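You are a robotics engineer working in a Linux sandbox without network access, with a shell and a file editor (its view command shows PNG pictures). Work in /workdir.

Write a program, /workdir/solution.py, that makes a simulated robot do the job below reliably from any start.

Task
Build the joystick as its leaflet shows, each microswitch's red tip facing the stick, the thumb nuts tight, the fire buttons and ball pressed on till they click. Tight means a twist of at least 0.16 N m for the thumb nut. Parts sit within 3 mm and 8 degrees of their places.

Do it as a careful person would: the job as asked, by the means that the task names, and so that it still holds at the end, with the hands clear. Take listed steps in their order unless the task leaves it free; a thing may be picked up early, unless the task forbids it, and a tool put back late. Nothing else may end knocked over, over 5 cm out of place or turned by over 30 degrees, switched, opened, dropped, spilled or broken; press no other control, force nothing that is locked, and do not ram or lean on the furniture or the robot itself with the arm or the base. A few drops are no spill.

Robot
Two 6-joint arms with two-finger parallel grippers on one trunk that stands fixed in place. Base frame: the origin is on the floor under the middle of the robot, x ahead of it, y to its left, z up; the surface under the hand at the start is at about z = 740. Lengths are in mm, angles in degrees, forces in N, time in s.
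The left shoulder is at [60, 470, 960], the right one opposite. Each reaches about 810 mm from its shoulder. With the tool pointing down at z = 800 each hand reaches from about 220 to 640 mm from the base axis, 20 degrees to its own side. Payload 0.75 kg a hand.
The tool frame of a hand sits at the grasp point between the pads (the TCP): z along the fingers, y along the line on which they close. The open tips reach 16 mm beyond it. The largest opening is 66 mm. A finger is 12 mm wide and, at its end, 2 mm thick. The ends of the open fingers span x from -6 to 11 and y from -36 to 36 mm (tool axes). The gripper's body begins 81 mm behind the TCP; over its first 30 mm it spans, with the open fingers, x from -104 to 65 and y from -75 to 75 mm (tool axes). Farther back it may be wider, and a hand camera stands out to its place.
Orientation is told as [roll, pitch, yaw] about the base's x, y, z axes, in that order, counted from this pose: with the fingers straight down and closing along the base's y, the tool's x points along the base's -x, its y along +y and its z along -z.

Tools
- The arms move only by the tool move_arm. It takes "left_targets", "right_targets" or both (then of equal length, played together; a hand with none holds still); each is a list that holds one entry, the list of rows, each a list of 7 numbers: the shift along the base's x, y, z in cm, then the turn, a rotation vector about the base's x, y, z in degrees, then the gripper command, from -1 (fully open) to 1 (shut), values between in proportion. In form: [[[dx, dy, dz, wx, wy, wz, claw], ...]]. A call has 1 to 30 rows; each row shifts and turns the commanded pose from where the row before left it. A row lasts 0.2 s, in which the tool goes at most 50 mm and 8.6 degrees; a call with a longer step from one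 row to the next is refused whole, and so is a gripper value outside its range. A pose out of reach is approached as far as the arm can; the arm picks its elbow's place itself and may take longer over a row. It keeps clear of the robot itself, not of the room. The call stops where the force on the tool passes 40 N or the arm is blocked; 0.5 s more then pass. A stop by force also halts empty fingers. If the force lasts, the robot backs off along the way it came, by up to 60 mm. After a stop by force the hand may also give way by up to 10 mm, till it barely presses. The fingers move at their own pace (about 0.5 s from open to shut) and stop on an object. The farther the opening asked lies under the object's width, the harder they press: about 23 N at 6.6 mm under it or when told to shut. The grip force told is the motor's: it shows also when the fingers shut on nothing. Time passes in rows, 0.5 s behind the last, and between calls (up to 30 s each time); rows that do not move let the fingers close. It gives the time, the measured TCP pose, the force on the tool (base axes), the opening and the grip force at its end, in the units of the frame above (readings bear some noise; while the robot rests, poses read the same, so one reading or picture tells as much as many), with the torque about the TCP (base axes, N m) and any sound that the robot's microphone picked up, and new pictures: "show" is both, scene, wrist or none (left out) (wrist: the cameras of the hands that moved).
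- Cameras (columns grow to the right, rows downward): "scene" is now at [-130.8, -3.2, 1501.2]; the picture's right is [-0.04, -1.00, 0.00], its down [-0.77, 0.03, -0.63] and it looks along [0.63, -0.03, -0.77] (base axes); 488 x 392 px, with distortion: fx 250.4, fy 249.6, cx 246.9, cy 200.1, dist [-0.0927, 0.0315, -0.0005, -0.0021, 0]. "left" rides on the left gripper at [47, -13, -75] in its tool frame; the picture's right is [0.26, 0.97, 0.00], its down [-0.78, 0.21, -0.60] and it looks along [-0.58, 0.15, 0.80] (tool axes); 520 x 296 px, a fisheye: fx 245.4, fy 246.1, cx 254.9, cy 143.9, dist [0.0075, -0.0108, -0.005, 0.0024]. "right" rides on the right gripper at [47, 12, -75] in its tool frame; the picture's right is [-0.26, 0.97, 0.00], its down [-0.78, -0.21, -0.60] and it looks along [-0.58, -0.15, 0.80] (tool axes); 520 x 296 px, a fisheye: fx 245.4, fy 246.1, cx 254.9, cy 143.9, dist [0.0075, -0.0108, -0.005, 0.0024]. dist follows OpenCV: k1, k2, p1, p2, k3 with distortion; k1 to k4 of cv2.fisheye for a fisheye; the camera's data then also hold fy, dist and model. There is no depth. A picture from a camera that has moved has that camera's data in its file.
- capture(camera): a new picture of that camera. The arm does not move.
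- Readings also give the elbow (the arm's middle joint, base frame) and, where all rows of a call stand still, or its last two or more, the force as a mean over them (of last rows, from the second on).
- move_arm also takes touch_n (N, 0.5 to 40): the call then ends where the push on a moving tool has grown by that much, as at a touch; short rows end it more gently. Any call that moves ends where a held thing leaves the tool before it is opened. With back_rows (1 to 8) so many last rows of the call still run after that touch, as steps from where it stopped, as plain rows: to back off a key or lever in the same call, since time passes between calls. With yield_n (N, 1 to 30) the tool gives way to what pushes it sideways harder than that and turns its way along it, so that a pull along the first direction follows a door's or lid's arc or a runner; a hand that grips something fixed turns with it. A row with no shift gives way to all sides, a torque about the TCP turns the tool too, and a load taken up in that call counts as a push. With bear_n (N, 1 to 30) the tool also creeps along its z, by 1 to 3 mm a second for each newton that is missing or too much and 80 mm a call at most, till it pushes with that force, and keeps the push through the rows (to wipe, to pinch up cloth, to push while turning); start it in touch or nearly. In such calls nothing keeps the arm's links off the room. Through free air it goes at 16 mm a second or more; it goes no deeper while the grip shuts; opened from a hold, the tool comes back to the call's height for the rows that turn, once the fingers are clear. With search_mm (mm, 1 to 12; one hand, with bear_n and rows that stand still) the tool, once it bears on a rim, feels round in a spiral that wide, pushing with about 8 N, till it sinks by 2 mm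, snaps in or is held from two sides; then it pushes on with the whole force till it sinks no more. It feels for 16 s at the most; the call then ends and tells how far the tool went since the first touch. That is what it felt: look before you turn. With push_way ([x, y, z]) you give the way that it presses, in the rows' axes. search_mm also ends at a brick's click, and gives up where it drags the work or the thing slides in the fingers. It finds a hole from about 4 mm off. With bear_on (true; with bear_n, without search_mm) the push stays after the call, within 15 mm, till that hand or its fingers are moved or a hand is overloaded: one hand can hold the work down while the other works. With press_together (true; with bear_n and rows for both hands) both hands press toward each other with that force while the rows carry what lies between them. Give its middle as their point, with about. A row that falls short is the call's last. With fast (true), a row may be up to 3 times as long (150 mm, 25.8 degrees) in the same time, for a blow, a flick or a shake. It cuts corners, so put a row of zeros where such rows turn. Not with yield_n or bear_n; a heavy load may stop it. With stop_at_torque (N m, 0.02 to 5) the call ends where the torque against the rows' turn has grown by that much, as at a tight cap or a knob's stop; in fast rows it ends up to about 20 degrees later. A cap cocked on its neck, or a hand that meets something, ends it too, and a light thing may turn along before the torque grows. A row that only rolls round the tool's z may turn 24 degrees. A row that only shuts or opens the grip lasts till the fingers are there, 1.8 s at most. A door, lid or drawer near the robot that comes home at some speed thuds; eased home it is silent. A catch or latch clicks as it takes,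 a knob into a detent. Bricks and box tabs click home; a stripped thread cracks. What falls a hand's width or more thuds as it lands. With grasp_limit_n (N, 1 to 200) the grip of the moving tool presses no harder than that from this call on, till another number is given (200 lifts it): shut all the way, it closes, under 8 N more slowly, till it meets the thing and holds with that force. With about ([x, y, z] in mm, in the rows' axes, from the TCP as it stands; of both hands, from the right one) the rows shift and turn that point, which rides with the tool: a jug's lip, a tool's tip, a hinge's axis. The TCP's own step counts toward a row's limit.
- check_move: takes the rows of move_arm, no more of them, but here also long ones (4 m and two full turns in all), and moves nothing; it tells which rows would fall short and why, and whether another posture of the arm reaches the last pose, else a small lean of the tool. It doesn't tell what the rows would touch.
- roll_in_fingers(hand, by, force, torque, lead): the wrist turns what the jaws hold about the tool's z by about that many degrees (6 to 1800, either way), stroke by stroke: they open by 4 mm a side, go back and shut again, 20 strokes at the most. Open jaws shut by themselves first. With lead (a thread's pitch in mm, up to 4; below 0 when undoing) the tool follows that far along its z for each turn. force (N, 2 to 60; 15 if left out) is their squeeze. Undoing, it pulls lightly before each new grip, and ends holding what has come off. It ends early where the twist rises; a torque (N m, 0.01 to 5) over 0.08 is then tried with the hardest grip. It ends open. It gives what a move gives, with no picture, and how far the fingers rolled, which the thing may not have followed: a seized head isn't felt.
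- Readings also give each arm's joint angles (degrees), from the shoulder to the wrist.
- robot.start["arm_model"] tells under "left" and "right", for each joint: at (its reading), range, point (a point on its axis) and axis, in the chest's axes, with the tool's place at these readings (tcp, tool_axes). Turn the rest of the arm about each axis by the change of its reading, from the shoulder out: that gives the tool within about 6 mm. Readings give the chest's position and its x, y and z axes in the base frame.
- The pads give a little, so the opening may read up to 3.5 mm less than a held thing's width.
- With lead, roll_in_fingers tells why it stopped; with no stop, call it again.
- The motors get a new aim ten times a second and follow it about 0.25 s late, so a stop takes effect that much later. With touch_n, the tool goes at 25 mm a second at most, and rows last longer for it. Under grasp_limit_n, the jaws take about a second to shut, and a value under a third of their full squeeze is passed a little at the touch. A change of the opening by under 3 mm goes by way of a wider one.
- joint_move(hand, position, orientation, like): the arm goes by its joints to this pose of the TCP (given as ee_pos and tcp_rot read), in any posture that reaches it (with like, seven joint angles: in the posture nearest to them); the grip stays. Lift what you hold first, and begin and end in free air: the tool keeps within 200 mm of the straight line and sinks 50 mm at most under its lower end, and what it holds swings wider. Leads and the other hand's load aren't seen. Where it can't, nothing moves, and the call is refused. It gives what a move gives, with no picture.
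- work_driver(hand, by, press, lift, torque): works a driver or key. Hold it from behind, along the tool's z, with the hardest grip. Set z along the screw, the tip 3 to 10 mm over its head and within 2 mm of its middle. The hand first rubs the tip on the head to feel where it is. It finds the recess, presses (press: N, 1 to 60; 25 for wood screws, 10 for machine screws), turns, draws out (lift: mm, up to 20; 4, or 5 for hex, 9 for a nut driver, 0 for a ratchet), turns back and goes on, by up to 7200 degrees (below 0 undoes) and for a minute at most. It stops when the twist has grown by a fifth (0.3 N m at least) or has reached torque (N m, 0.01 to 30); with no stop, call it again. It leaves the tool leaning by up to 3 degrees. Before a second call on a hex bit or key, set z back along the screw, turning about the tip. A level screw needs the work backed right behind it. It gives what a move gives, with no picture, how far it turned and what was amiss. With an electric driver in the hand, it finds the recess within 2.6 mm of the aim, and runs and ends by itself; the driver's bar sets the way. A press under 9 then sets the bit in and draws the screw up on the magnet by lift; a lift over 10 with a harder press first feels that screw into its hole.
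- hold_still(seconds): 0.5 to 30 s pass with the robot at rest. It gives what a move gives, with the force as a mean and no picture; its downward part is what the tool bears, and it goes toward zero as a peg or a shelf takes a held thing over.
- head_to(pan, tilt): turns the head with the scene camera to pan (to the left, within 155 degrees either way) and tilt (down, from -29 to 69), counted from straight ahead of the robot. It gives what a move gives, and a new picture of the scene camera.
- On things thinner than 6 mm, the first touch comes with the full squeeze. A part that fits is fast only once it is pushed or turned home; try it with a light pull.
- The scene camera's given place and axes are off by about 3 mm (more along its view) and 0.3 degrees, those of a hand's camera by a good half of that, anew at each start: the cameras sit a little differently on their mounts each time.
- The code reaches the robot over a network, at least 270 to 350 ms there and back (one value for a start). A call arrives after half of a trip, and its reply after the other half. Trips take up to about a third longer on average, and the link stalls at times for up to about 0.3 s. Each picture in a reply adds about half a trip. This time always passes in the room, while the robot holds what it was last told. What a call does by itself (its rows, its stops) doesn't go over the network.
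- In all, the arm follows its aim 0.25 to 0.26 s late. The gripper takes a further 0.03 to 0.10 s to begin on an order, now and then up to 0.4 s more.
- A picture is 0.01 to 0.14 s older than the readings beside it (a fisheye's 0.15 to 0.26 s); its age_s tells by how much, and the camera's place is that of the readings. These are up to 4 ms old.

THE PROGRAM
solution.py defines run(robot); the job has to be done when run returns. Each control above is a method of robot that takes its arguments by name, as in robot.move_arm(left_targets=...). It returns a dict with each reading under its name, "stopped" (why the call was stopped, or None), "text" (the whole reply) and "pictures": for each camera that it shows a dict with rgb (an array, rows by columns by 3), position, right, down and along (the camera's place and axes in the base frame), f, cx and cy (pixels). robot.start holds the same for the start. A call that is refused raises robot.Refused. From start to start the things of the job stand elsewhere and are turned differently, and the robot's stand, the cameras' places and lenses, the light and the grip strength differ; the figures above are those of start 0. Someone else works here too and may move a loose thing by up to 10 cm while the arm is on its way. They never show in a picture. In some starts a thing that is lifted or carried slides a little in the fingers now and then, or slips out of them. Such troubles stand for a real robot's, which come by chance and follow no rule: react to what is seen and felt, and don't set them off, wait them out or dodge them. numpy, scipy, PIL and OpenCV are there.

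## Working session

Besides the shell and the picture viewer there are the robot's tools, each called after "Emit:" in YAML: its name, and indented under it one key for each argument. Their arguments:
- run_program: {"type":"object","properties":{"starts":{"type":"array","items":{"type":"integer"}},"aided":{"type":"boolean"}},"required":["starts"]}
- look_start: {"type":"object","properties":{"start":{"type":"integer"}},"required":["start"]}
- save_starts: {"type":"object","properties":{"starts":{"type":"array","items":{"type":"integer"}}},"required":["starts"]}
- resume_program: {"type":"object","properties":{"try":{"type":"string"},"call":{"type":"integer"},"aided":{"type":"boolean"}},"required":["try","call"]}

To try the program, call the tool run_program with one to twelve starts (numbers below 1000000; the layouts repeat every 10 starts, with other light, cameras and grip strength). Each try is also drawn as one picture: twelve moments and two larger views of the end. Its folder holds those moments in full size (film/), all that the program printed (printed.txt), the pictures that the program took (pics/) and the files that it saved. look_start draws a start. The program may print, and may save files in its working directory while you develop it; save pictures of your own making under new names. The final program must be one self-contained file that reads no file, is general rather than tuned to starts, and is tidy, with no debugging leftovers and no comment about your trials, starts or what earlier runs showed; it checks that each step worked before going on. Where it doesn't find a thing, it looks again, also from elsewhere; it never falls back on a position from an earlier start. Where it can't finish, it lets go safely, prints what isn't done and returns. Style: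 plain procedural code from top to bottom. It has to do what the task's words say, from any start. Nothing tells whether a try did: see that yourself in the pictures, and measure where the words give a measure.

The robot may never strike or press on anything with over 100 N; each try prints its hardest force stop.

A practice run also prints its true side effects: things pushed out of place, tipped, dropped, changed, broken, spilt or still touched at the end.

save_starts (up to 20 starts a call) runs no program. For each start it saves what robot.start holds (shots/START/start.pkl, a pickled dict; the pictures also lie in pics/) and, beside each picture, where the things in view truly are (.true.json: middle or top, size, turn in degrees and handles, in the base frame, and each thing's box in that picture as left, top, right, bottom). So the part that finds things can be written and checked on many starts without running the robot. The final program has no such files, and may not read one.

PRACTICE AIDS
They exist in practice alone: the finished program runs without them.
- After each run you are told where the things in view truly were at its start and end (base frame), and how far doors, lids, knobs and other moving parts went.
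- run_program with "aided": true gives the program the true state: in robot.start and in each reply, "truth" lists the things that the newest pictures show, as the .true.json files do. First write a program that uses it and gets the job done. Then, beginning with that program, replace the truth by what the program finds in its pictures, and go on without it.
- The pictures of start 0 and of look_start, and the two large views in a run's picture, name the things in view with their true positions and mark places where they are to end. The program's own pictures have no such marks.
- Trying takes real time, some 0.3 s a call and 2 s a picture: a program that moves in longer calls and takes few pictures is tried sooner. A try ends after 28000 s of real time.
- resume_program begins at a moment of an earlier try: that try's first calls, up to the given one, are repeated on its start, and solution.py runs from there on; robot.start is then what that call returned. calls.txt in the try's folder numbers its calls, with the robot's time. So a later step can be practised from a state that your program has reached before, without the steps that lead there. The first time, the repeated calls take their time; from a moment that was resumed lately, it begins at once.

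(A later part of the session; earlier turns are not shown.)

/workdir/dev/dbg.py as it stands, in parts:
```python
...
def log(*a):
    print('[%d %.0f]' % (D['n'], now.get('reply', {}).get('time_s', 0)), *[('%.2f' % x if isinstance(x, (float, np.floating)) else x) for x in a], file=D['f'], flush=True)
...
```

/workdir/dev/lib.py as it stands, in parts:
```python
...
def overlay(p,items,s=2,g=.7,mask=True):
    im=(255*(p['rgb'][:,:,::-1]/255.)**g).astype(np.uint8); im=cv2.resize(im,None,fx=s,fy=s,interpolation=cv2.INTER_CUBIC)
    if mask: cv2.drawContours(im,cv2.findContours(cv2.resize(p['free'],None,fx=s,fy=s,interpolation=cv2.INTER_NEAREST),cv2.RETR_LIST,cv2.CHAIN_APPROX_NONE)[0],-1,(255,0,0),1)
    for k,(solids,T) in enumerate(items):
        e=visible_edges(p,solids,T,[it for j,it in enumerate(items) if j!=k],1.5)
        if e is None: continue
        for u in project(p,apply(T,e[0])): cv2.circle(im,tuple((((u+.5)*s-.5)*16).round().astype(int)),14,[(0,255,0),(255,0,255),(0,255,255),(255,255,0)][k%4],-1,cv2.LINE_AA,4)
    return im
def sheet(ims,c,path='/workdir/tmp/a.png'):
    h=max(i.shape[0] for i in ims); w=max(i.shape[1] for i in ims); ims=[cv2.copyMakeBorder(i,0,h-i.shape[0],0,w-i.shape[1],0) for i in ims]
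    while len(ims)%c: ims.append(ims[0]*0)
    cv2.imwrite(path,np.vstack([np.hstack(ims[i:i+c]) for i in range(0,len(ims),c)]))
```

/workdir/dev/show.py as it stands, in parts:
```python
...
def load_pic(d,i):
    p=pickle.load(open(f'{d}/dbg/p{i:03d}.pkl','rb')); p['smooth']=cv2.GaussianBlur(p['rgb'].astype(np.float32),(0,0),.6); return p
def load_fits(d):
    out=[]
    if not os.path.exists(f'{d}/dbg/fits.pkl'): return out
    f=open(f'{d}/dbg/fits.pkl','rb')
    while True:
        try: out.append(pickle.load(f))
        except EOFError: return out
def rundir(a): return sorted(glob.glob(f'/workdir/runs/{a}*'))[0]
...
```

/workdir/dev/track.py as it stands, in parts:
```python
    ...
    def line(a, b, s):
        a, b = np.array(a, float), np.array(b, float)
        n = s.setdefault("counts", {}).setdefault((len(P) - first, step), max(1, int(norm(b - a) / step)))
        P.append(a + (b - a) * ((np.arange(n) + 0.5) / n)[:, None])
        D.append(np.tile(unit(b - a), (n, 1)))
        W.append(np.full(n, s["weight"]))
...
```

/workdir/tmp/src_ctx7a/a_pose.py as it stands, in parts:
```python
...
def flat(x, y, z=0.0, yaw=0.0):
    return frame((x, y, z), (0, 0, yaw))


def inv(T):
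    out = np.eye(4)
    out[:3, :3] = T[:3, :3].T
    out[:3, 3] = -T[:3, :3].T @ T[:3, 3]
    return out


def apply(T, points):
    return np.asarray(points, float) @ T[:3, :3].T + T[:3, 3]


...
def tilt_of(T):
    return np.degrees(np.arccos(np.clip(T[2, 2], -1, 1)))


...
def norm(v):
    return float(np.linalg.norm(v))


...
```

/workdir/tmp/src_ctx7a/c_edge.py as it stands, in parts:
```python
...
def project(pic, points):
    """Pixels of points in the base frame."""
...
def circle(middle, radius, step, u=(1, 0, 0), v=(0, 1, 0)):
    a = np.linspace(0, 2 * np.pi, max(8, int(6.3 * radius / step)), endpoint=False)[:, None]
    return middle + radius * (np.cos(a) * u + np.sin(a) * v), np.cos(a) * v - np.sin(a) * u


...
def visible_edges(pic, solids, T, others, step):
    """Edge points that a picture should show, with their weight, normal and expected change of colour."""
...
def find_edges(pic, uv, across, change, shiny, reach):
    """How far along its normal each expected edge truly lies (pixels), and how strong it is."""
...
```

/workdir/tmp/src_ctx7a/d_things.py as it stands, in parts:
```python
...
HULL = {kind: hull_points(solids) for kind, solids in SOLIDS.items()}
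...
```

View /workdir/tmp/a.png

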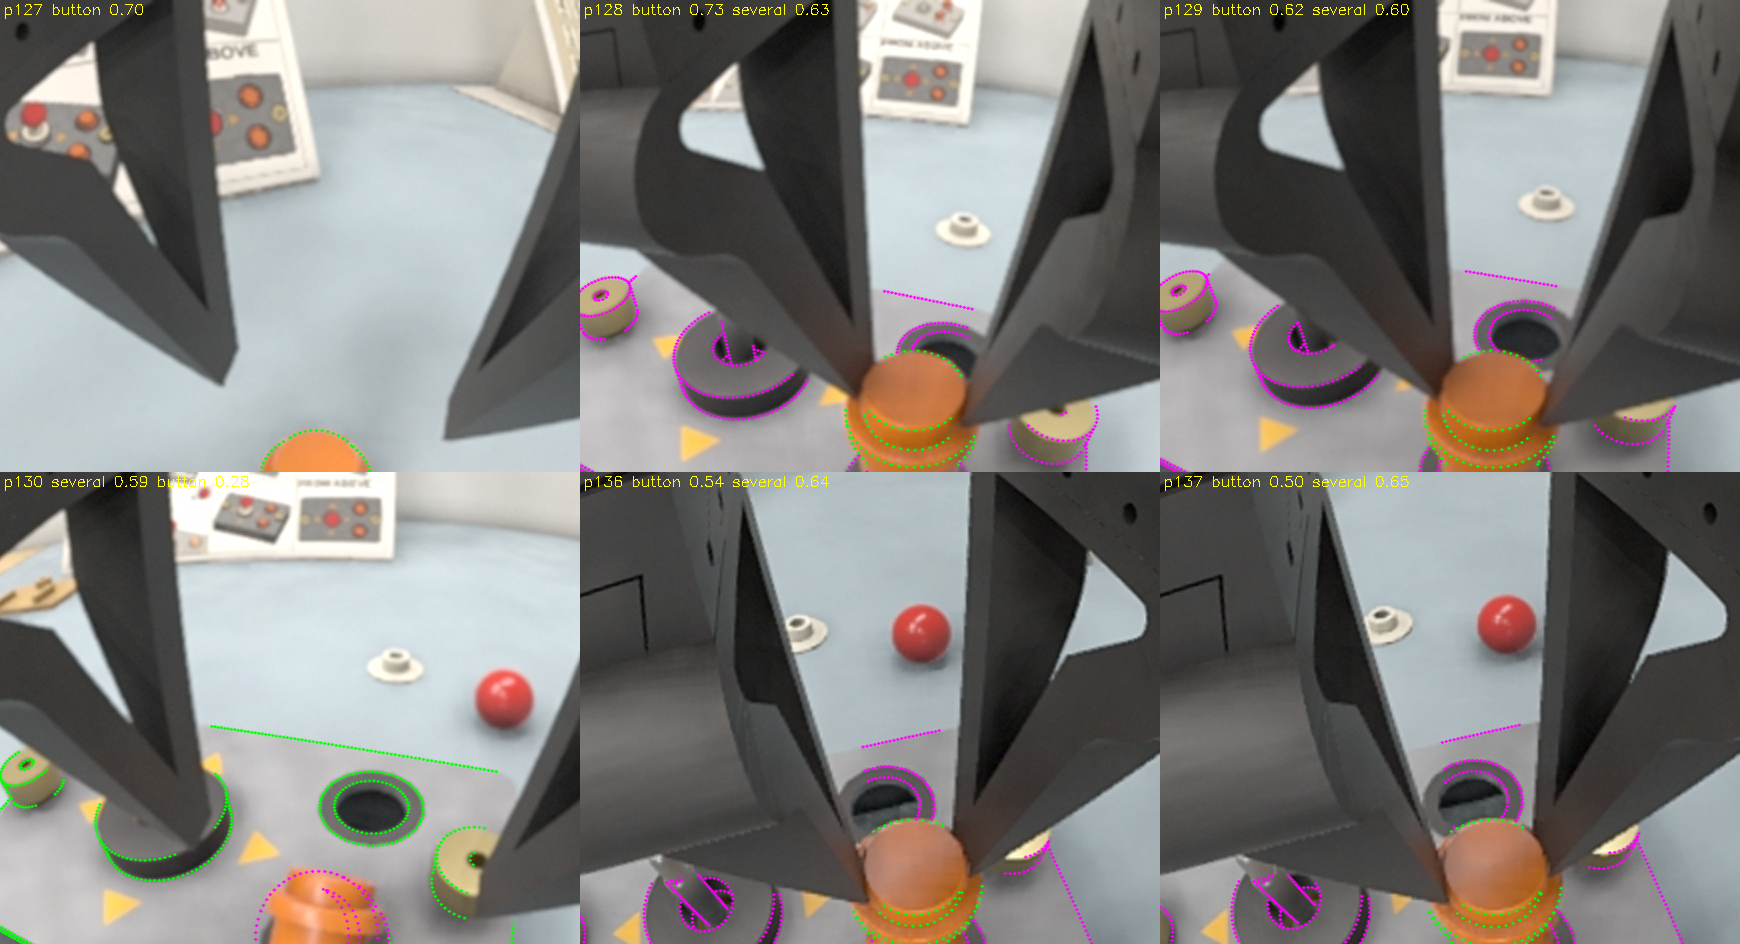

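```bash
cd /workdir && cat > dev/ins.py <<'P'
"""ins.py RUN... : IN errors by kind"""
import sys,glob,re,collections
out=collections.defaultdict(list)
for r in sys.argv[1:]:
    for d in sorted(glob.glob(f'/workdir/runs/{r}_*')):
        kind=None
        for l in open(d+'/log.txt'):
            m=re.search(r'ENTER (\w+)',l)
            if m: kind=m.group(1); n=0; k=0
            if kind and ' rub ' in l: n+=1
            if kind and ' lined ' in l: k+=1
            m=re.search(r' IN \[(.*)\]',l)
            if m:
                x,y,z=map(float,m.group(1).split()); out[kind].append('%.1f/%.1f%s'%((x*x+y*y)**.5,z,'(%d,%d)'%(k,n) if n>1 or k>1 else ''))
for k,v in out.items(): print(k,' '.join(v))
P
python3 dev/ins.py 043 038; cat dev/dbg.py | head -90
```

```text
bush 0.7/1.5 0.2/1.5(2,3) 2.1/2.3 0.4/-1.0 1.0/3.1 0.2/-0.9 2.0/0.6 0.3/-0.2(2,4) 1.3/2.0 1.4/2.6 0.5/-0.1(1,2) 2.2/3.0 0.6/2.1(1,2) 0.3/0.4 0.7/0.4(1,2) 1.2/-0.8 1.5/2.8 2.1/0.0 1.5/2.1 0.9/1.2(1,2) 0.6/1.4(5,9) 0.2/2.4 1.4/1.0
switch 1.2/-0.1 1.5/0.3 0.2/-0.1(1,2) 0.4/-1.1 0.5/0.3 0.5/0.5 0.2/0.5 0.2/0.4 0.9/0.0 0.3/-0.4 1.0/0.6 0.4/0.7 0.4/0.5 1.0/0.6 1.0/-1.2 0.6/-1.9 0.6/-0.2 0.5/0.1 0.3/-0.0 0.6/0.6 1.4/-0.2(1,2) 0.7/0.5 0.3/0.5 0.2/0.7 0.6/0.6 0.4/-0.0 0.9/0.3 0.7/0.7(1,2) 1.0/-0.3 0.2/0.4 0.8/0.7 0.5/0.9 0.6/-1.4 1.2/0.4 0.9/-0.2 0.4/-0.1 1.1/0.3 0.7/-0.1(1,2) 1.7/0.6 1.8/1.9(1,2) 0.7/-0.4 1.2/0.6 1.1/0.1 0.4/-1.4 0.6/0.5 0.9/0.5 0.6/-0.9 0.4/2.0 2.1/0.3 1.2/0.1(2,3) 0.6/0.1 0.4/0.7 0.5/0.4 1.3/2.5(1,3) 0.8/0.4 0.4/0.1 0.2/0.1 0.4/0.7 0.2/0.4(1,2) 0.4/0.5 1.0/0.1 0.5/0.4 0.3/0.4 1.3/0.3 0.4/-0.6(1,2) 0.2/-0.8 0.4/0.4 0.4/0.9 1.0/-0.1 0.4/-1.2 0.4/2.8(1,4) 0.4/0.1(1,2) 0.9/0.6 0.4/-0.5 0.4/-1.1 1.1/0.5 0.7/-1.0 1.3/1.7 0.4/-0.6 0.3/0.3 0.3/0.2 0.9/0.4 0.6/1.3 1.0/0.1 0.7/0.3 1.6/-0.1 0.2/0.4 1.2/-0.3 0.2/-0.1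 1.6/0.6 0.2/0.1
shaft 0.4/-0.4 0.2/0.6 1.0/-1.5(1,3) 2.7/5.7(4,8) 1.7/0.1 0.4/-3.0 0.6/-1.1 0.4/-2.4 3.6/5.5(3,12) 1.3/3.7(1,3) 1.1/-0.6 1.0/1.9 1.8/-0.1 0.9/0.9(2,3) 0.4/-0.9 1.2/5.8(3,12) 0.1/-0.6 0.7/-2.8 2.2/0.4 1.0/-0.4(2,4) 0.7/-1.4
gate 1.1/0.6 0.8/2.3(2,4) 0.5/2.1 2.2/2.9 0.8/2.3 0.6/1.9 0.5/0.2 1.4/1.9 0.1/1.5 0.8/2.6 0.3/0.2 0.1/-0.1 0.6/1.6 0.5/0.1 0.7/0.1 0.4/0.8 0.7/0.6 0.7/0.7 1.6/1.2
cover 0.7/1.0 0.7/0.2 0.5/0.1 1.0/0.2 0.5/0.4 0.2/-0.4 0.7/0.2 1.5/0.2 0.4/0.1 0.5/0.6 0.7/0.3 0.9/0.4 1.1/0.7 1.4/4.6(1,2) 1.2/0.4 0.6/0.4 0.8/0.1 1.2/0.1 0.8/0.5
nut 2.3/1.0 4.5/2.0 1.5/4.8 2.8/1.4 2.8/4.6(1,2) 1.5/4.6(1,2) 2.3/3.0 0.3/4.6(1,2) 1.0/4.7 0.9/4.5 2.3/4.6(1,2) 2.5/5.1(1,2) 2.1/4.9 2.9/5.0(1,2) 3.2/4.8 2.0/4.6 1.1/4.8(1,2) 1.6/4.9(1,2) 0.1/5.5(1,2) 1.4/4.9 2.9/3.4 0.9/5.1 1.1/5.1(1,2) 1.7/4.9(1,2) 3.4/0.4 2.5/5.0 2.3/5.2 1.8/3.2 1.1/4.7(1,2) 3.5/1.1 1.0/4.9(1,2) 1.8/5.1(1,2) 2.0/0.9 1.9/5.0
button 1.7/1.4 0.1/0.5 0.6/-1.3 0.4/-1.1 1.0/-0.5 0.5/-0.0 4.9/12.1(1,2) 0.6/-0.9 0.5/0.7 0.3/0.2 0.6/-0.5 0.8/-0.7 0.7/-0.9 0.5/0.2 0.7/-0.2 0.2/-0.6 0.7/0.2 0.8/0.3 0.1/-0.3 0.5/0.6 0.9/-1.4 0.4/-0.6 1.0/-0.4 0.6/-1.1 0.2/-0.1 0.7/-1.2 0.2/0.0 0.7/0.1 0.5/0.7 0.6/-0.6 0.3/0.1
washer 1.6/-0.3 2.6/-0.2 1.9/-1.0 2.2/1.9 0.7/-0.2 0.7/-0.0 0.8/0.0 0.3/-0.2 0.6/0.5 2.2/-1.0 1.7/0.6 0.5/-0.8 1.0/0.2 0.9/0.3 1.9/-0.9
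ball 3.1/0.5 0.9/0.5 0.6/0.4(2,3) 1.7/0.5 2.2/0.3 0.1/0.1 2.0/0.6 0.4/0.6 1.4/0.4 0.9/0.9 1.2/1.0 1.6/0.7 1.3/0.2 1.2/0.5 3.1/0.5


# ---- development wrapper
import pickle, time, os, traceback
np.set_printoptions(suppress=True, linewidth=200, precision=1)
D = dict(n=0, pics=0, f=open('log.txt', 'w') if os.path.basename(os.getcwd())[:1].isdigit() or True else None)
def log(*a):
    print('[%d %.0f]' % (D['n'], now.get('reply', {}).get('time_s', 0)), *[('%.2f' % x if isinstance(x, (float, np.floating)) else x) for x in a], file=D['f'], flush=True)
def pose6(T): return np.r_[T[:3, 3], tilt_of(T), yaw_of(T)]
_call = call
def call(name, **a):
    r = _call(name, **a); D['n'] += 1
    if r.get('stopped') or name not in ('move_arm', 'capture') or 'out of reach' in r['text'] or 'heard' in r['text'] or 'click' in r['text'] or name == 'x':
        log('  CALL', name, {k: v for k, v in a.items() if 'targets' not in k}, (r.get('stopped') or '')[:90], '|', 'REACH' * ('out of reach' in r['text']), [l for l in r['text'].split('\n') if l.startswith('heard')] or '')
    return r
_develop = develop
def develop(camera):
    p = _develop(camera); D['pics'] += 1; p['id'] = D['pics']; os.makedirs('dbg', exist_ok=True)
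    pickle.dump(dict({k: v for k, v in p.items() if k not in ('smooth',)}, camera=camera, truth=now['reply'].get('truth'), n=D['n'], bodies=bodies(),
                     mount=arms[camera]['mount'] if camera in HANDS else None, held=arms[camera]['held'] if camera in HANDS else None), open('dbg/p%03d.pkl' % p['id'], 'wb'))
    return p
_fit = fit
def fit(pic, solids, guess, doubt, *a, **k):
    t = time.process_time(); out = _fit(pic, solids, guess, doubt, *a, **k); kind = next((n for n, s in SOLIDS.items() if s is solids), 'several')
    log('  fit p%d' % pic['id'], kind, 'q', out[1], pose6(out[0]), 'moved', six(inv(guess) @ out[0]))
    pickle.dump(dict(id=pic['id'], kind=kind, solids=solids, guess=guess, T=out[0], q=out[1], doubt=doubt, a=a, k=k), open('dbg/fits.pkl', 'ab'))
    return out
def checkpoint(name):
    pickle.dump(dict(arms=arms, now={k: v for k, v in now.items() if k != 'robot'}, known=known, built=built, sightings=sightings, n=D['n']), open('cp_%s.pkl' % name, 'wb'))
    log('CHECKPOINT', name)
def restore(robot, path):
    s = pickle.load(open(path, 'rb')); arms.update(s['arms']); now.update(s['now'], robot=robot, reply=robot.start); known.update(s['known']); built[:] = s['built']; sightings[:] = s['sightings']; D['n'] = s['n']
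    now['scene']['id'] = 0; now.setdefault('clicks', 0)
def true_of(name, near=None):
    ts = [t for t in now['reply'].get('truth') or [] if name in t['name']]
    if near is not None: ts = sorted(ts, key=lambda t: norm(np.array(t['centre'][:2]) - near[:2]))[:1]
    return [(t['centre'], t['yaw'], t['tilt']) for t in ts]
def _wrap(name, before=None, after=None):
    f = globals()[name]
    def g(*a, **k):
        if before: before(*a, **k)
        r = f(*a, **k)
        if after: after(r, *a, **k)
        return r
    globals()[name] = g
def _plan(p): return 'none' if 'hand' not in p else '%s %s cost %.1f tilt %.0f at %s q %s' % (p['hand'], p['kind'], p['cost'], 180-tilt_of(p['grip']), pose6(p['at']), solve(p['hand'], p['at'] @ p['grip']).round()) + (' to %s' % pose6(p['to']) if 'to' in p else '')
_wrap("take", lambda p, **k: log("TAKE", _plan(p)), lambda r, p, **k: log(' taken, width', opening(p['hand']), 'force', now['reply'][p['hand']+'_contact_force']))
_wrap('add_sighting', None, lambda r, h, *a, **k: log(' offset', h, arms[h]['offset'], pose6(r)))
_wrap('lay_down', lambda h, p: log('LAY', pose6(p)))
_wrap('settle', lambda h, g, *a, **k: D.update(e0=apply(tool(h), TIP)-apply(g, TIP), n0=D['n']), lambda r, h, g, *a, **k: log('  settle', D['e0'], '->', apply(tool(h), TIP)-apply(g, TIP), D['n']-D['n0']))
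_wrap('survey', lambda: log('SURVEY'))
_drive = drive
def drive(hand, commands, *a, **k):
    c0, q0, t0 = arms[hand]['command'].copy(), read_joints(hand), now['reply']['time_s']; ok = _drive(hand, commands, *a, **k)
    pickle.dump(dict(h=hand, c0=c0, q0=q0, cs=np.array(commands), c1=arms[hand]['command'].copy(), q=read_joints(hand), ok=ok, n=D['n'], t0=t0, t=now['reply']['time_s'], k=k,
                     f=now['reply'][hand+'_contact_force'], held=(arms[hand]['held'] or {}).get('kind')), open('moves.pkl', 'ab'))
    return ok
def force(h): return np.array(now['reply'][h+'_contact_force'])
```

```bash
cd /workdir && sed -n 45,142p src/e_sight.py | grep -n "def \|^[A-Z]" ; sed -n '/^def locate/,/^$/p' src/e_sight.py; cat dev/held2.py; cat dev/r9.py dev/n1.py | head -40
```

```text
17:def top_view(pic, corner, size, cell):
38:def blobs_in(view, hidden=np.False_):
55:LOOKS = dict(
68:def unlikeness(kind, blob):
73:def slide(pic, solids, guess, radius, others):
93:def locate(pic, solids, guesses, radius, doubt, others=()):
def locate(pic, solids, guesses, radius, doubt, others=()):
    """Like fit, for a thing that lies within a radius of one of several guesses."""
    ranked = sorted((slide(pic, solids, T, radius, others) for T in guesses), key=lambda found: -found[0])
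    return max((fit(pic, solids, T, doubt, (7, 5, 3, 2, 2), others) for _, T in ranked[:3]), key=lambda found: found[1])

"""held2.py KIND w RUN:id ... : tight (green) and loose (magenta) fits"""
from show import *
kind=sys.argv[1]; w=int(sys.argv[2]); ims=[]; s=max(1,180//w)
for a in sys.argv[3:]:
    r,i=a.split(':'); i=int(i); d=rundir(r.replace('.','_start')); p=load_pic(d,i); fs=[f for f in load_fits(d) if f['id']==i and f['kind']==kind]
    u=project(p,apply(fs[0]['T'],HULL[kind].mean(0))).round().astype(int)
    im=(255*(p['rgb'][:,:,::-1]/255.)**.7).astype(np.uint8); im=cv2.resize(im,None,fx=s,fy=s,interpolation=cv2.INTER_CUBIC)
    for f,c in zip(fs,[(0,255,0),(255,0,255),(0,255,255)]):
        e=visible_edges(p,f['solids'],f['T'],[],1.5)
        if e:
            for x in project(p,apply(f['T'],e[0])): cv2.circle(im,tuple((((x+.5)*s-.5)*16).round().astype(int)),12,c,-1,cv2.LINE_AA,4)
    im=cv2.copyMakeBorder(im,500,500,500,500,0)[500+(u[1]-w)*s:500+(u[1]+w)*s,500+(u[0]-w)*s:500+(u[0]+w)*s][::-1,::-1].copy()
    cv2.putText(im,a+' '+' '.join('%.2f'%f['q'] for f in fs),(3,14),0,.5,(0,255,255),1); ims.append(im)
sheet(ims,min(4,len(ims)))
def run(robot):
    try:
        restore(robot, '/workdir/runs/034_start8/cp_near.pkl'); hand = now['hand']; now.update(shunned=[], unchecked=None)
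        f = open('/workdir/runs/035_start8/moves.pkl', 'rb')
        try:
            while True: m = pickle.load(f)
        except EOFError: pass
        arms[hand]['command'] = m['c1']; D['n'] = 733; let_go(hand, 40, 40); built.append(('nut', STEPS['nut']['seats'][now['i']])); del known['case']
        for kind in ('nut', 'button', 'washer', 'ball'): persist(build_in, kind)
        stand_clear()
    except Exception as e: log(traceback.format_exc())
def run(robot):
    try:
        restore(robot, '/workdir/runs/040_start17/cp_seated_441.pkl')
        state = now['unchecked']; hand = state['hand']; seat = built[-1][1]
        def stroke(name, total, step, limit=None):
            q0 = read_joints(hand)[5]; c = arms[hand]['command']
            ok = drive(hand, [c + np.eye(6)[5] * a * np.sign(total) for a in np.arange(step, abs(total) + .1, step)], **({'stop_at_torque': limit} if limit else {}))
            if name: log('STROKE', name, limit, 'stopped' if not ok else 'ran', 'turned', read_joints(hand)[5] - q0, 'reading', now['reply'][hand + '_wrist_torque'][2], 'open', opening(hand))
        def readings(n):
            r = []
            for _ in range(n): drive(hand, [arms[hand]['command']]); r.append(now['reply'][hand + '_wrist_torque'][2])
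            log('READ first half %.3f second %.3f sd %.3f' % (np.mean(r[:n//2]), np.mean(r[n//2:]), np.std(r)), 'open', opening(hand), 'lag', arms[hand]['command'][5] - read_joints(hand)[5])
        def regrip(off=TIP[0]):
            step_to(hand, joints(hand), free=False); let_go(hand, 42, 18); state['height'] = grip_nut(hand, seat, state['height'], off)
        state['height'] = grip_nut(hand, seat, state['height'], 2.5)
        for limit in (.03, .08, .13, .17, .21, .25):
            stroke('', -56, 8); regrip(2.5)
            stroke('thread', 84, 1.5 * 2, limit); regrip(2.5)
    except Exception as e: log(traceback.format_exc())
```

```bash
cd /workdir/dev && cat > mask.py <<'P'
from show import *
ims=[]
for a in sys.argv[1:]:
    r,i=a.split(':'); d=rundir(r.replace('.','_start')); p=load_pic(d,int(i))
    im=overlay(p,[],3,.6)[::-1,::-1][296*3-240*3:,100*3:400*3].copy(); cv2.putText(im,a+' w %.1f'%p['width'],(3,14),0,.5,(0,255,255),1); ims.append(im)
    print([(t['name'],t['centre'],t['tilt']) for t in p['truth'] if p['held'] and p['held']['kind'] in t['name']])
sheet(ims,2)
P
python3 mask.py 043.16:67 043.23:67 043.17:128 043.17:136
```

```text
[('stick shaft', [269.0, -8.0, 821.0], 0)]
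[('stick shaft', [281.0, -8.0, 820.0], 1)]
[('fire button', [354.0, -220.0, 754.0], 0), ('fire button', [247.0, -76.0, 811.0], 2)]
[('fire button', [247.0, -68.0, 823.0], 2), ('fire button', [243.0, -68.0, 792.0], 57)]
```

View /workdir/tmp/a.png

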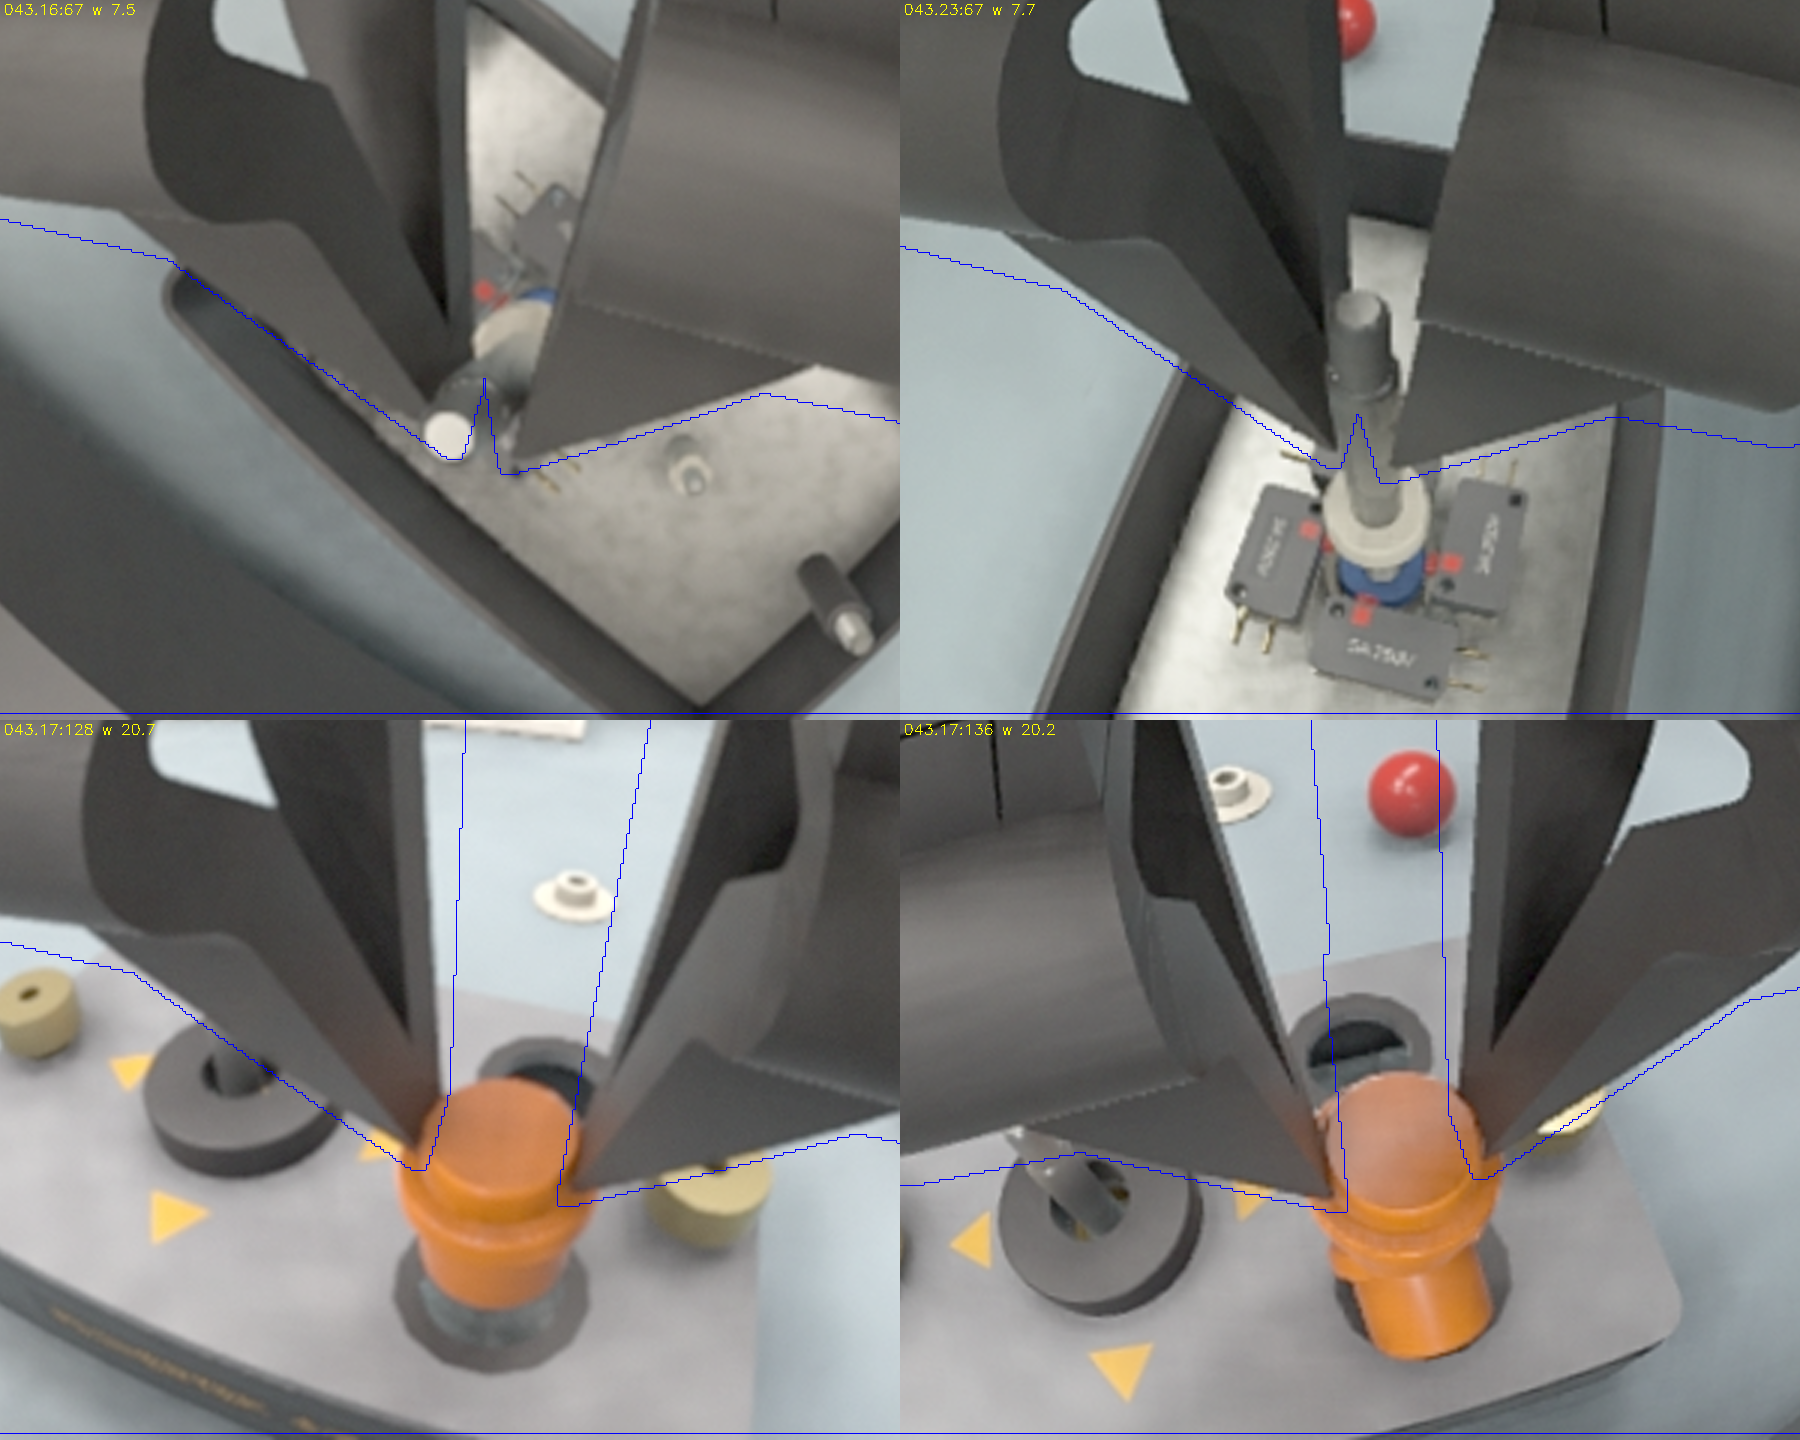

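```bash
cd /workdir/dev && cat > heldtrue.py <<'P'
"""heldtrue.py KIND RUN... : tight/loose in-hand fits against the truth (case axes)"""
from show import *
NAME=dict(shaft='stick shaft',button='fire button',bush='bush',switch='switch',gate='gate',cover='cover',nut='nut',washer='washer',ball='ball')
kind=sys.argv[1]; rows=[]
for r in sys.argv[2:]:
  for d in sorted(glob.glob(f'/workdir/runs/{r}_*')):
    F=load_fits(d); line=[]
    for i in sorted({f['id'] for f in F if f['kind']==kind and f['doubt'][0]==1.5}):
        p=load_pic(d,i); fs=[f for f in F if f['id']==i and f['kind']==kind][:2]; cs=[f for f in F if f['id']==i and f['kind']=='several']
        c=[t for t in p['truth'] if 'case' in t['name']]; ts=[t for t in p['truth'] if NAME[kind] in t['name']]
        if not(c and ts and cs): continue
        t=min(ts,key=lambda t:norm(np.array(t['centre'])-apply(fs[0]['T'],(0,0,HULL[kind][:,2].max()/2))))
        C=flat(*c[0]['centre'][:2],740,c[0]['yaw']); true=apply(inv(C),t['centre']); K=cs[0]['T']
        tl=p['pose']@inv(p['mount']); A=tl[:3,:3].T@K[:3,:3]
        e=[A@(apply(inv(K)@f['T'],(0,0,HULL[kind][:,2].max()/2))-true) for f in fs]
        ch=fs[1]['q']>fs[0]['q']+.12
        line.append('p%d t%d|%.2f %.1f,%.1f t%.0f|%s%.2f %.1f,%.1f t%.0f'%(i,t['tilt'],fs[0]['q'],e[0][0],e[0][1],tilt_of(fs[0]['T']),'*'*ch,fs[1]['q'],e[1][0],e[1][1],tilt_of(fs[1]['T'])))
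    print(d.split('/')[-1][4:],'   '.join(line[:4]))
P
python3 heldtrue.py shaft 043; python3 heldtrue.py button 043;  python3 heldtrue.py washer 043 | cut -c1-120
```

```text
Traceback (most recent call last):
  File "/workdir/dev/heldtrue.py", line 17, in <module>
    line.append('p%d t%d|%.2f %.1f,%.1f t%.0f|%s%.2f %.1f,%.1f t%.0f'%(i,t['tilt'],fs[0]['q'],e[0][0],e[0][1],tilt_of(fs[0]['T']),'*'*ch,fs[1]['q'],e[1][0],e[1][1],tilt_of(fs[1]['T'])))
                                                                                                                                  ~~~^~~
TypeError: can't multiply sequence by non-int of type 'numpy.bool'
Traceback (most recent call last):
  File "/workdir/dev/heldtrue.py", line 17, in <module>
    line.append('p%d t%d|%.2f %.1f,%.1f t%.0f|%s%.2f %.1f,%.1f t%.0f'%(i,t['tilt'],fs[0]['q'],e[0][0],e[0][1],tilt_of(fs[0]['T']),'*'*ch,fs[1]['q'],e[1][0],e[1][1],tilt_of(fs[1]['T'])))
                                                                                                                                  ~~~^~~
TypeError: can't multiply sequence by non-int of type 'numpy.bool'
Traceback (most recent call last):
  File "/workdir/dev/heldtrue.py", line 17, in <module>
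    line.append('p%d t%d|%.2f %.1f,%.1f t%.0f|%s%.2f %.1f,%.1f t%.0f'%(i,t['tilt'],fs[0]['q'],e[0][0],e[0][1],tilt_of(fs[0]['T']),'*'*ch,fs[1]['q'],e[1][0],e[1][1],tilt_of(fs[1]['T'])))
                                                                                                                                  ~~~^~~
TypeError: can't multiply sequence by non-int of type 'numpy.bool'
```

```bash
cd /workdir/dev && sed -i "s/ch=fs\[1\]\['q'\]>fs\[0\]\['q'\]+.12/ch=int(fs[1]['q']>fs[0]['q']+.12)/" heldtrue.py && python3 heldtrue.py shaft 043; python3 heldtrue.py button 043;  python3 heldtrue.py washer 043 | cut -c1-120
```

```text
start10 p73 t1|0.87 -0.2,1.0 t1|0.88 -0.1,-0.1 t3   p74 t1|0.84 -0.4,0.5 t1|0.83 -0.3,0.7 t1
start11 p80 t1|0.00 0.1,-0.0 t1|0.00 0.1,-0.0 t1   p81 t1|0.00 0.5,0.1 t1|0.00 0.5,0.1 t1
start12 p77 t0|0.93 -0.7,0.9 t0|0.95 -0.7,0.9 t1   p78 t0|0.94 -0.7,0.3 t0|0.94 -0.7,0.3 t0
start16 p67 t0|0.22 -0.0,1.2 t1|0.00 -0.7,0.1 t1   p68 t1|0.28 -1.2,1.0 t1|*0.61 1.8,-2.0 t6   p69 t6|0.53 0.8,-1.7 t0|0.50 1.5,-2.5 t1   p70 t5|0.47 0.1,-2.0 t1|*0.70 1.4,-4.2 t4
start17 p68 t1|0.76 1.2,-0.6 t1|0.83 0.7,-0.8 t1   p69 t1|0.85 2.0,-0.7 t0|0.67 3.1,0.1 t4
start20 p71 t0|0.00 -1.8,0.1 t1|0.00 -1.8,0.1 t1   p72 t1|0.66 -1.1,0.8 t1|*0.87 -0.9,-0.6 t2
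start21 p73 t0|0.00 0.8,0.2 t0|0.00 0.8,0.2 t0   p74 t0|0.00 0.4,0.1 t0|0.00 0.4,0.1 t0
start22 p72 t1|0.82 -0.4,0.4 t0|0.86 -0.4,0.4 t0   p73 t1|0.87 -0.7,0.9 t0|0.87 -0.7,0.9 t0
start23 p67 t1|0.61 -0.4,0.4 t1|0.69 3.1,-1.2 t6   p68 t0|0.63 -0.5,1.0 t0|*0.75 3.3,-0.8 t11   p69 t11|0.61 2.7,-1.1 t0|0.51 3.8,-1.4 t3   p70 t16|0.60 3.0,-0.7 t1|0.63 4.2,-1.1 t2
start25 p74 t1|0.94 3.2,-0.8 t1|0.94 3.2,-0.8 t1   p75 t2|0.92 3.1,-0.6 t1|0.92 3.1,-0.6 t1
start26 p67 t0|0.70 -1.6,0.7 t0|0.70 -1.7,0.7 t0   p68 t1|0.58 -0.2,1.1 t1|0.66 0.0,-2.8 t8
start28 p69 t1|0.86 1.2,0.3 t0|0.84 1.3,0.3 t0   p70 t1|0.83 1.6,-0.5 t0|0.81 1.7,-0.5 t0
start10 p131 t0|0.46 -1.8,0.7 t1|0.50 -1.0,-1.2 t9   p132 t2|0.44 -1.6,0.4 t1|0.56 -0.6,-0.6 t4   p140 t0|0.66 0.6,-0.2 t1|0.67 0.5,-0.3 t2   p141 t2|0.64 0.6,0.4 t1|0.63 0.3,0.1 t1
start11 p137 t2|0.89 -0.3,1.6 t0|0.91 -0.2,1.6 t1   p138 t2|0.89 -0.2,0.4 t1|0.89 -0.3,0.3 t1   p143 t0|0.62 -0.6,-0.7 t1|0.62 -0.8,-0.6 t1   p144 t2|0.64 -0.6,-0.3 t0|0.63 -0.7,-0.3 t0
start12 p136 t1|0.70 -0.1,-0.2 t1|0.65 0.2,-0.1 t2   p137 t1|0.66 -0.1,-0.3 t1|0.65 0.3,-0.1 t1   p142 t0|0.62 -0.6,-0.6 t1|0.63 -0.3,-0.5 t1   p143 t1|0.61 -0.6,0.3 t1|0.57 -0.2,0.4 t1
start16 
start17 p128 t2|0.55 -0.4,1.2 t1|*0.73 -1.4,0.8 t5   p129 t3|0.62 -1.3,1.6 t1|0.59 -1.1,1.5 t1   p136 t2|0.47 0.3,0.3 t2|0.54 1.0,0.8 t2   p137 t1|0.47 0.6,1.0 t2|0.50 2.2,2.5 t5
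start20 p129 t2|0.70 -1.7,1.1 t1|0.66 -2.0,1.4 t2   p130 t3|0.69 -1.2,0.9 t1|0.63 -0.3,0.5 t2   p135 t2|1.00 -1.9,0.9 t1|0.96 -1.9,0.8 t2   p136 t2|0.97 -1.1,1.0 t1|0.93 -1.1,0.7 t3
start21 p137 t1|0.62 -0.1,-0.1 t1|*0.89 -0.5,-0.0 t3   p138 t5|0.93 -0.6,-0.6 t0|0.93 -0.6,-0.4 t2   p143 t2|0.62 -0.7,0.4 t0|0.66 -0.8,0.4 t1   p144 t3|0.59 -0.5,0.1 t1|0.64 -0.6,0.2 t2
start22 p130 t1|0.52 -0.8,0.3 t1|0.54 -0.5,0.5 t0   p131 t0|0.53 -0.8,0.2 t0|0.57 -0.4,0.2 t1   p136 t1|0.61 -0.7,1.1 t0|0.61 -0.5,1.3 t1   p137 t1|0.61 -0.9,1.0 t1|0.60 -0.6,1.1 t1
start23 
start25 p135 t1|0.64 -0.7,-1.3 t1|0.59 -0.6,-1.4 t3   p136 t1|0.65 -0.1,-1.0 t1|0.67 0.1,-1.1 t1   p141 t0|0.98 -1.1,1.7 t0|0.96 -1.1,1.6 t1   p142 t0|0.98 -0.2,1.9 t0|0.94 0.0,1.6 t3
start26 p130 t1|0.53 -0.6,0.7 t1|0.64 -0.4,0.7 t2   p131 t1|0.59 -0.2,0.7 t1|*0.71 0.1,0.8 t1   p136 t1|0.57 -0.1,0.9 t0|0.60 -0.4,0.8 t0   p137 t3|0.56 0.0,1.3 t2|0.59 -0.2,1.3 t3
start28 p131 t1|0.56 0.9,0.7 t1|0.60 0.4,0.5 t3   p132 t1|0.60 0.4,0.2 t1|0.62 -0.2,-0.1 t2   p137 t1|0.65 -0.4,-1.0 t0|0.64 -0.3,-1.0 t0   p138 t1|0.61 0.4,-1.0 t1|0.60 0.4,-1.0 t1
start10 p146 t1|0.63 0.3,-0.9 t0|0.64 0.3,-0.9 t1   p147 t1|0.63 -0.0,-0.1 t1|0.66 0.1,-0.1 t1
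start11 p149 t1|0.38 0.6,-0.9 t1|0.38 0.6,-0.8 t1   p150 t1|0.56 0.4,-0.0 t1|0.59 0.6,0.1 t1
start12 p148 t1|0.32 0.5,0.4 t0|0.44 0.8,0.5 t6   p149 t1|0.41 0.4,0.0 t1|0.48 0.7,0.2 t5
start16 
start17 
start20 p141 t1|0.50 1.0,0.1 t1|0.60 0.9,0.0 t6   p142 t0|0.50 1.2,-0.7 t1|0.57 0.9,-0.8 t2
start21 p149 t1|0.42 -0.6,0.3 t0|0.42 -0.5,0.4 t4   p150 t1|0.47 0.1,0.4 t1|0.50 0.3,0.6 t1
start22 p142 t0|0.45 0.5,0.5 t1|0.48 0.5,0.6 t4   p143 t1|0.48 0.2,0.3 t0|0.52 0.4,0.4 t4
start23 
start25 p147 t1|0.65 0.3,1.7 t1|0.64 0.4,1.7 t1   p148 t1|0.71 0.1,1.8 t1|0.72 0.2,1.9 t1
start26 p142 t0|0.51 0.2,0.6 t1|0.60 0.3,0.6 t5   p143 t1|0.54 0.5,1.0 t1|0.60 0.6,1.0 t4
start28 p143 t0|0.39 -0.5,0.3 t1|0.40 -0.5,0.5 t5   p144 t0|0.50 -0.1,-0.4 t1|0.52 0.1,-0.4 t0
```

```bash
cd /workdir/dev && for k in bush switch shaft gate cover nut button washer ball; do echo == $k; python3 heldtrue.py $k 037 038 043 > ../tmp/ht_$k.txt & done; wait; sed -i 's/line\[:4\]/line/' heldtrue.py; for k in bush switch shaft gate cover nut button washer ball; do python3 heldtrue.py $k 037 038 043 > ../tmp/ht_$k.txt & done; wait; python3 - <<'P'
import re
for k in 'bush switch shaft gate cover nut button washer ball'.split():
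    n=0;out=[]
    for l in open(f'/workdir/tmp/ht_{k}.txt'):
        s=l.split()[0]; last=-9
        for m in re.finditer(r'p(\d+) t(\d+)\|(\S+) (\S+),(\S+) t(\d+)\|(\*?)(\S+) (\S+),(\S+) t(\d+)',l):
            i=int(m[1]); first=i-last>2; last=i; n+=first
            e=(float(m[4])**2+float(m[5])**2)**.5
            if first: run=0
            run+=1
            if run<=2 and (m[7] or (run==1 and (int(m[2])>3 or (e>2.6 and k!='switch')))) and k!='switch' or (k=='switch' and m[7] and run<=2): out.append(s[5:]+':'+m[0])
    print('==',k,n); print('\n'.join('   '.join(out[i:i+3]) for i in range(0,len(out),3)))
P
```

```text
== bush
== switch
== shaft
== gate
== cover
== nut
== button
== washer
== ball
== bush 31
0:p35 t0|0.70 -1.7,0.7 t0|*0.85 -0.6,0.1 t1   21:p44 t0|0.77 -0.6,0.6 t0|*0.89 -1.2,0.8 t1
== switch 117
5:p57 t0|0.77 4.1,-0.7 t1|*0.90 4.7,-1.1 t1   6:p64 t0|0.72 -4.6,1.8 t0|*0.88 -4.0,1.7 t1   8:p55 t1|0.48 3.2,-0.7 t1|*0.65 3.2,-1.0 t1
9:p75 t2|0.49 5.3,-1.9 t1|*0.62 4.1,-1.5 t2   9:p82 t1|0.72 -3.0,0.8 t1|*0.91 -4.0,1.0 t1   10:p41 t1|0.65 4.1,-1.1 t0|*0.81 3.6,-1.5 t2
10:p64 t0|0.76 2.7,-1.2 t1|*0.92 3.5,-1.6 t1   18:p66 t1|0.57 5.4,-1.9 t1|*0.69 4.5,-1.7 t1   10:p53 t1|0.57 3.4,-0.3 t1|*0.70 4.1,-0.6 t3
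10:p59 t0|0.79 2.8,-1.7 t0|*0.93 3.4,-2.0 t1   20:p50 t1|0.54 2.8,-0.1 t1|*0.68 3.5,-0.4 t1   20:p57 t0|0.72 3.1,-1.1 t1|*0.88 3.8,-1.5 t1
20:p66 t1|0.63 3.1,-0.5 t1|*0.84 4.0,-0.9 t2   23:p63 t0|0.76 3.3,-0.9 t0|*0.88 3.6,-1.0 t1   25:p53 t1|0.57 3.4,-1.6 t2|*0.74 4.0,-1.7 t1
25:p60 t3|0.57 4.1,-1.6 t1|*0.70 4.2,-1.4 t3
== shaft 27
3:p73 t0|0.46 0.2,-0.0 t1|*0.78 1.8,-0.7 t1   6:p76 t1|0.49 3.7,-0.1 t2|0.59 5.4,-0.8 t6   16:p71 t1|0.46 -3.5,1.8 t1|0.43 -2.8,1.7 t4
16:p68 t1|0.28 -1.2,1.0 t1|*0.61 1.8,-2.0 t6   20:p72 t1|0.66 -1.1,0.8 t1|*0.87 -0.9,-0.6 t2   23:p68 t0|0.63 -0.5,1.0 t0|*0.75 3.3,-0.8 t11
25:p74 t1|0.94 3.2,-0.8 t1|0.94 3.2,-0.8 t1
== gate 26
17:p74 t3|0.66 1.4,-0.1 t1|*0.85 -0.5,0.1 t3   18:p77 t0|0.73 3.0,-1.0 t2|0.80 1.8,-0.2 t1   18:p78 t2|0.71 2.8,-0.9 t1|*0.85 1.9,-0.2 t3
== cover 0

== nut 46
2:p96 t1|0.88 -2.8,-0.6 t1|0.89 -2.2,-0.4 t2   3:p99 t0|0.84 -2.7,0.5 t1|0.88 -2.4,0.6 t2   13:p90 t1|0.94 -3.1,0.4 t1|0.94 -2.7,0.5 t0
10:p92 t0|0.97 -3.4,-0.3 t1|0.95 -3.6,-0.3 t2   10:p113 t4|0.74 -0.4,0.9 t1|*0.90 -0.2,0.8 t4   12:p99 t0|0.88 -2.5,-1.7 t0|0.91 -2.1,-1.5 t1
22:p94 t0|0.95 -3.9,-1.0 t1|0.96 -3.4,-0.9 t1   25:p93 t1|0.82 -2.9,0.0 t1|0.82 -2.9,0.0 t1   25:p114 t0|0.87 -3.3,0.4 t0|0.87 -2.9,0.6 t1
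28:p113 t1|0.84 -2.7,-0.4 t2|0.86 -2.5,-0.3 t3
== button 46
3:p140 t1|0.75 -0.8,-0.3 t0|*0.94 -1.3,-0.7 t5   3:p145 t1|0.20 -4.9,-2.0 t1|*0.43 -5.3,-1.0 t13   3:p146 t11|0.26 -5.1,1.0 t1|*0.57 -1.5,0.2 t11
14:p146 t1|0.46 -1.8,0.4 t1|*0.63 -2.5,0.3 t11   17:p128 t2|0.55 -0.4,1.2 t1|*0.73 -1.4,0.8 t5   17:p166 t9|0.40 -0.9,0.6 t2|*0.53 -0.2,0.8 t6
17:p167 t8|0.41 -0.9,1.2 t3|*0.57 -0.1,1.1 t5   21:p137 t1|0.62 -0.1,-0.1 t1|*0.89 -0.5,-0.0 t3   26:p131 t1|0.59 -0.2,0.7 t1|*0.71 0.1,0.8 t1
== washer 19
2:p147 t1|0.47 -0.6,-0.5 t0|*0.71 0.4,-0.2 t6   3:p157 t1|0.40 0.1,-0.8 t0|*0.56 0.7,-1.1 t5   9:p172 t1|0.35 0.1,0.2 t0|*0.49 0.8,0.7 t6
== ball 19
```

```bash
cd /workdir/dev && cat > zoom.py <<'P'
"""zoom.py KIND w RUN.start:id ... : raw | tight | loose, found edges green, missed red"""
from show import *
kind=sys.argv[1]; w=int(sys.argv[2]); ims=[]; s=max(1,250//w)
for a in sys.argv[3:]:
    r,i=a.split(':'); i=int(i); d=rundir(r.replace('.','_start')); p=load_pic(d,i); fs=[f for f in load_fits(d) if f['id']==i and f['kind']==kind][:2]
    u=project(p,apply(fs[0]['T'],(0,0,min(14,HULL[kind][:,2].mean())))).round().astype(int)
    for f in [None]+fs:
        im=(255*(p['rgb'][:,:,::-1]/255.)**.8).astype(np.uint8); im=cv2.resize(im,None,fx=s,fy=s,interpolation=cv2.INTER_CUBIC)
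        e=f and visible_edges(p,f['solids'],f['T'],f['a'][1],1.0)
        if e:
            uv=project(p,apply(f['T'],e[0])); sh,st=find_edges(p,uv,e[2],e[3],e[4],2)
            for x,h,t,wt in zip(uv,sh,st,e[1]): cv2.circle(im,tuple((((x+.5)*s-.5)*16).round().astype(int)),int(14+18*wt),(255,0,0) if t<=5 else (0,255,0) if abs(h)<.9 else (0,0,255),-1,cv2.LINE_AA,4)
        im=cv2.copyMakeBorder(im,500,500,500,500,0)[500+(u[1]-w)*s:500+(u[1]+w)*s,500+(u[0]-w)*s:500+(u[0]+w)*s][::-1,::-1].copy()
        cv2.putText(im,a+(' %.2f'%f['q'] if f else ''),(3,14),0,.5,(0,255,255),1); ims.append(im)
sheet(ims,3)
P
python3 zoom.py shaft 41 043.23:68 && cp ../tmp/a.png ../tmp/b.png; python3 zoom.py button 50 043.17:128 043.22:130; python3 -c "
import cv2,numpy as np
a=cv2.imread('../tmp/b.png');b=cv2.imread('../tmp/a.png');a=cv2.resize(a,(b.shape[1],a.shape[0]*b.shape[1]//a.shape[1]));cv2.imwrite('../tmp/a.png',np.vstack([a,b]))"
```

```text
(no output)
```

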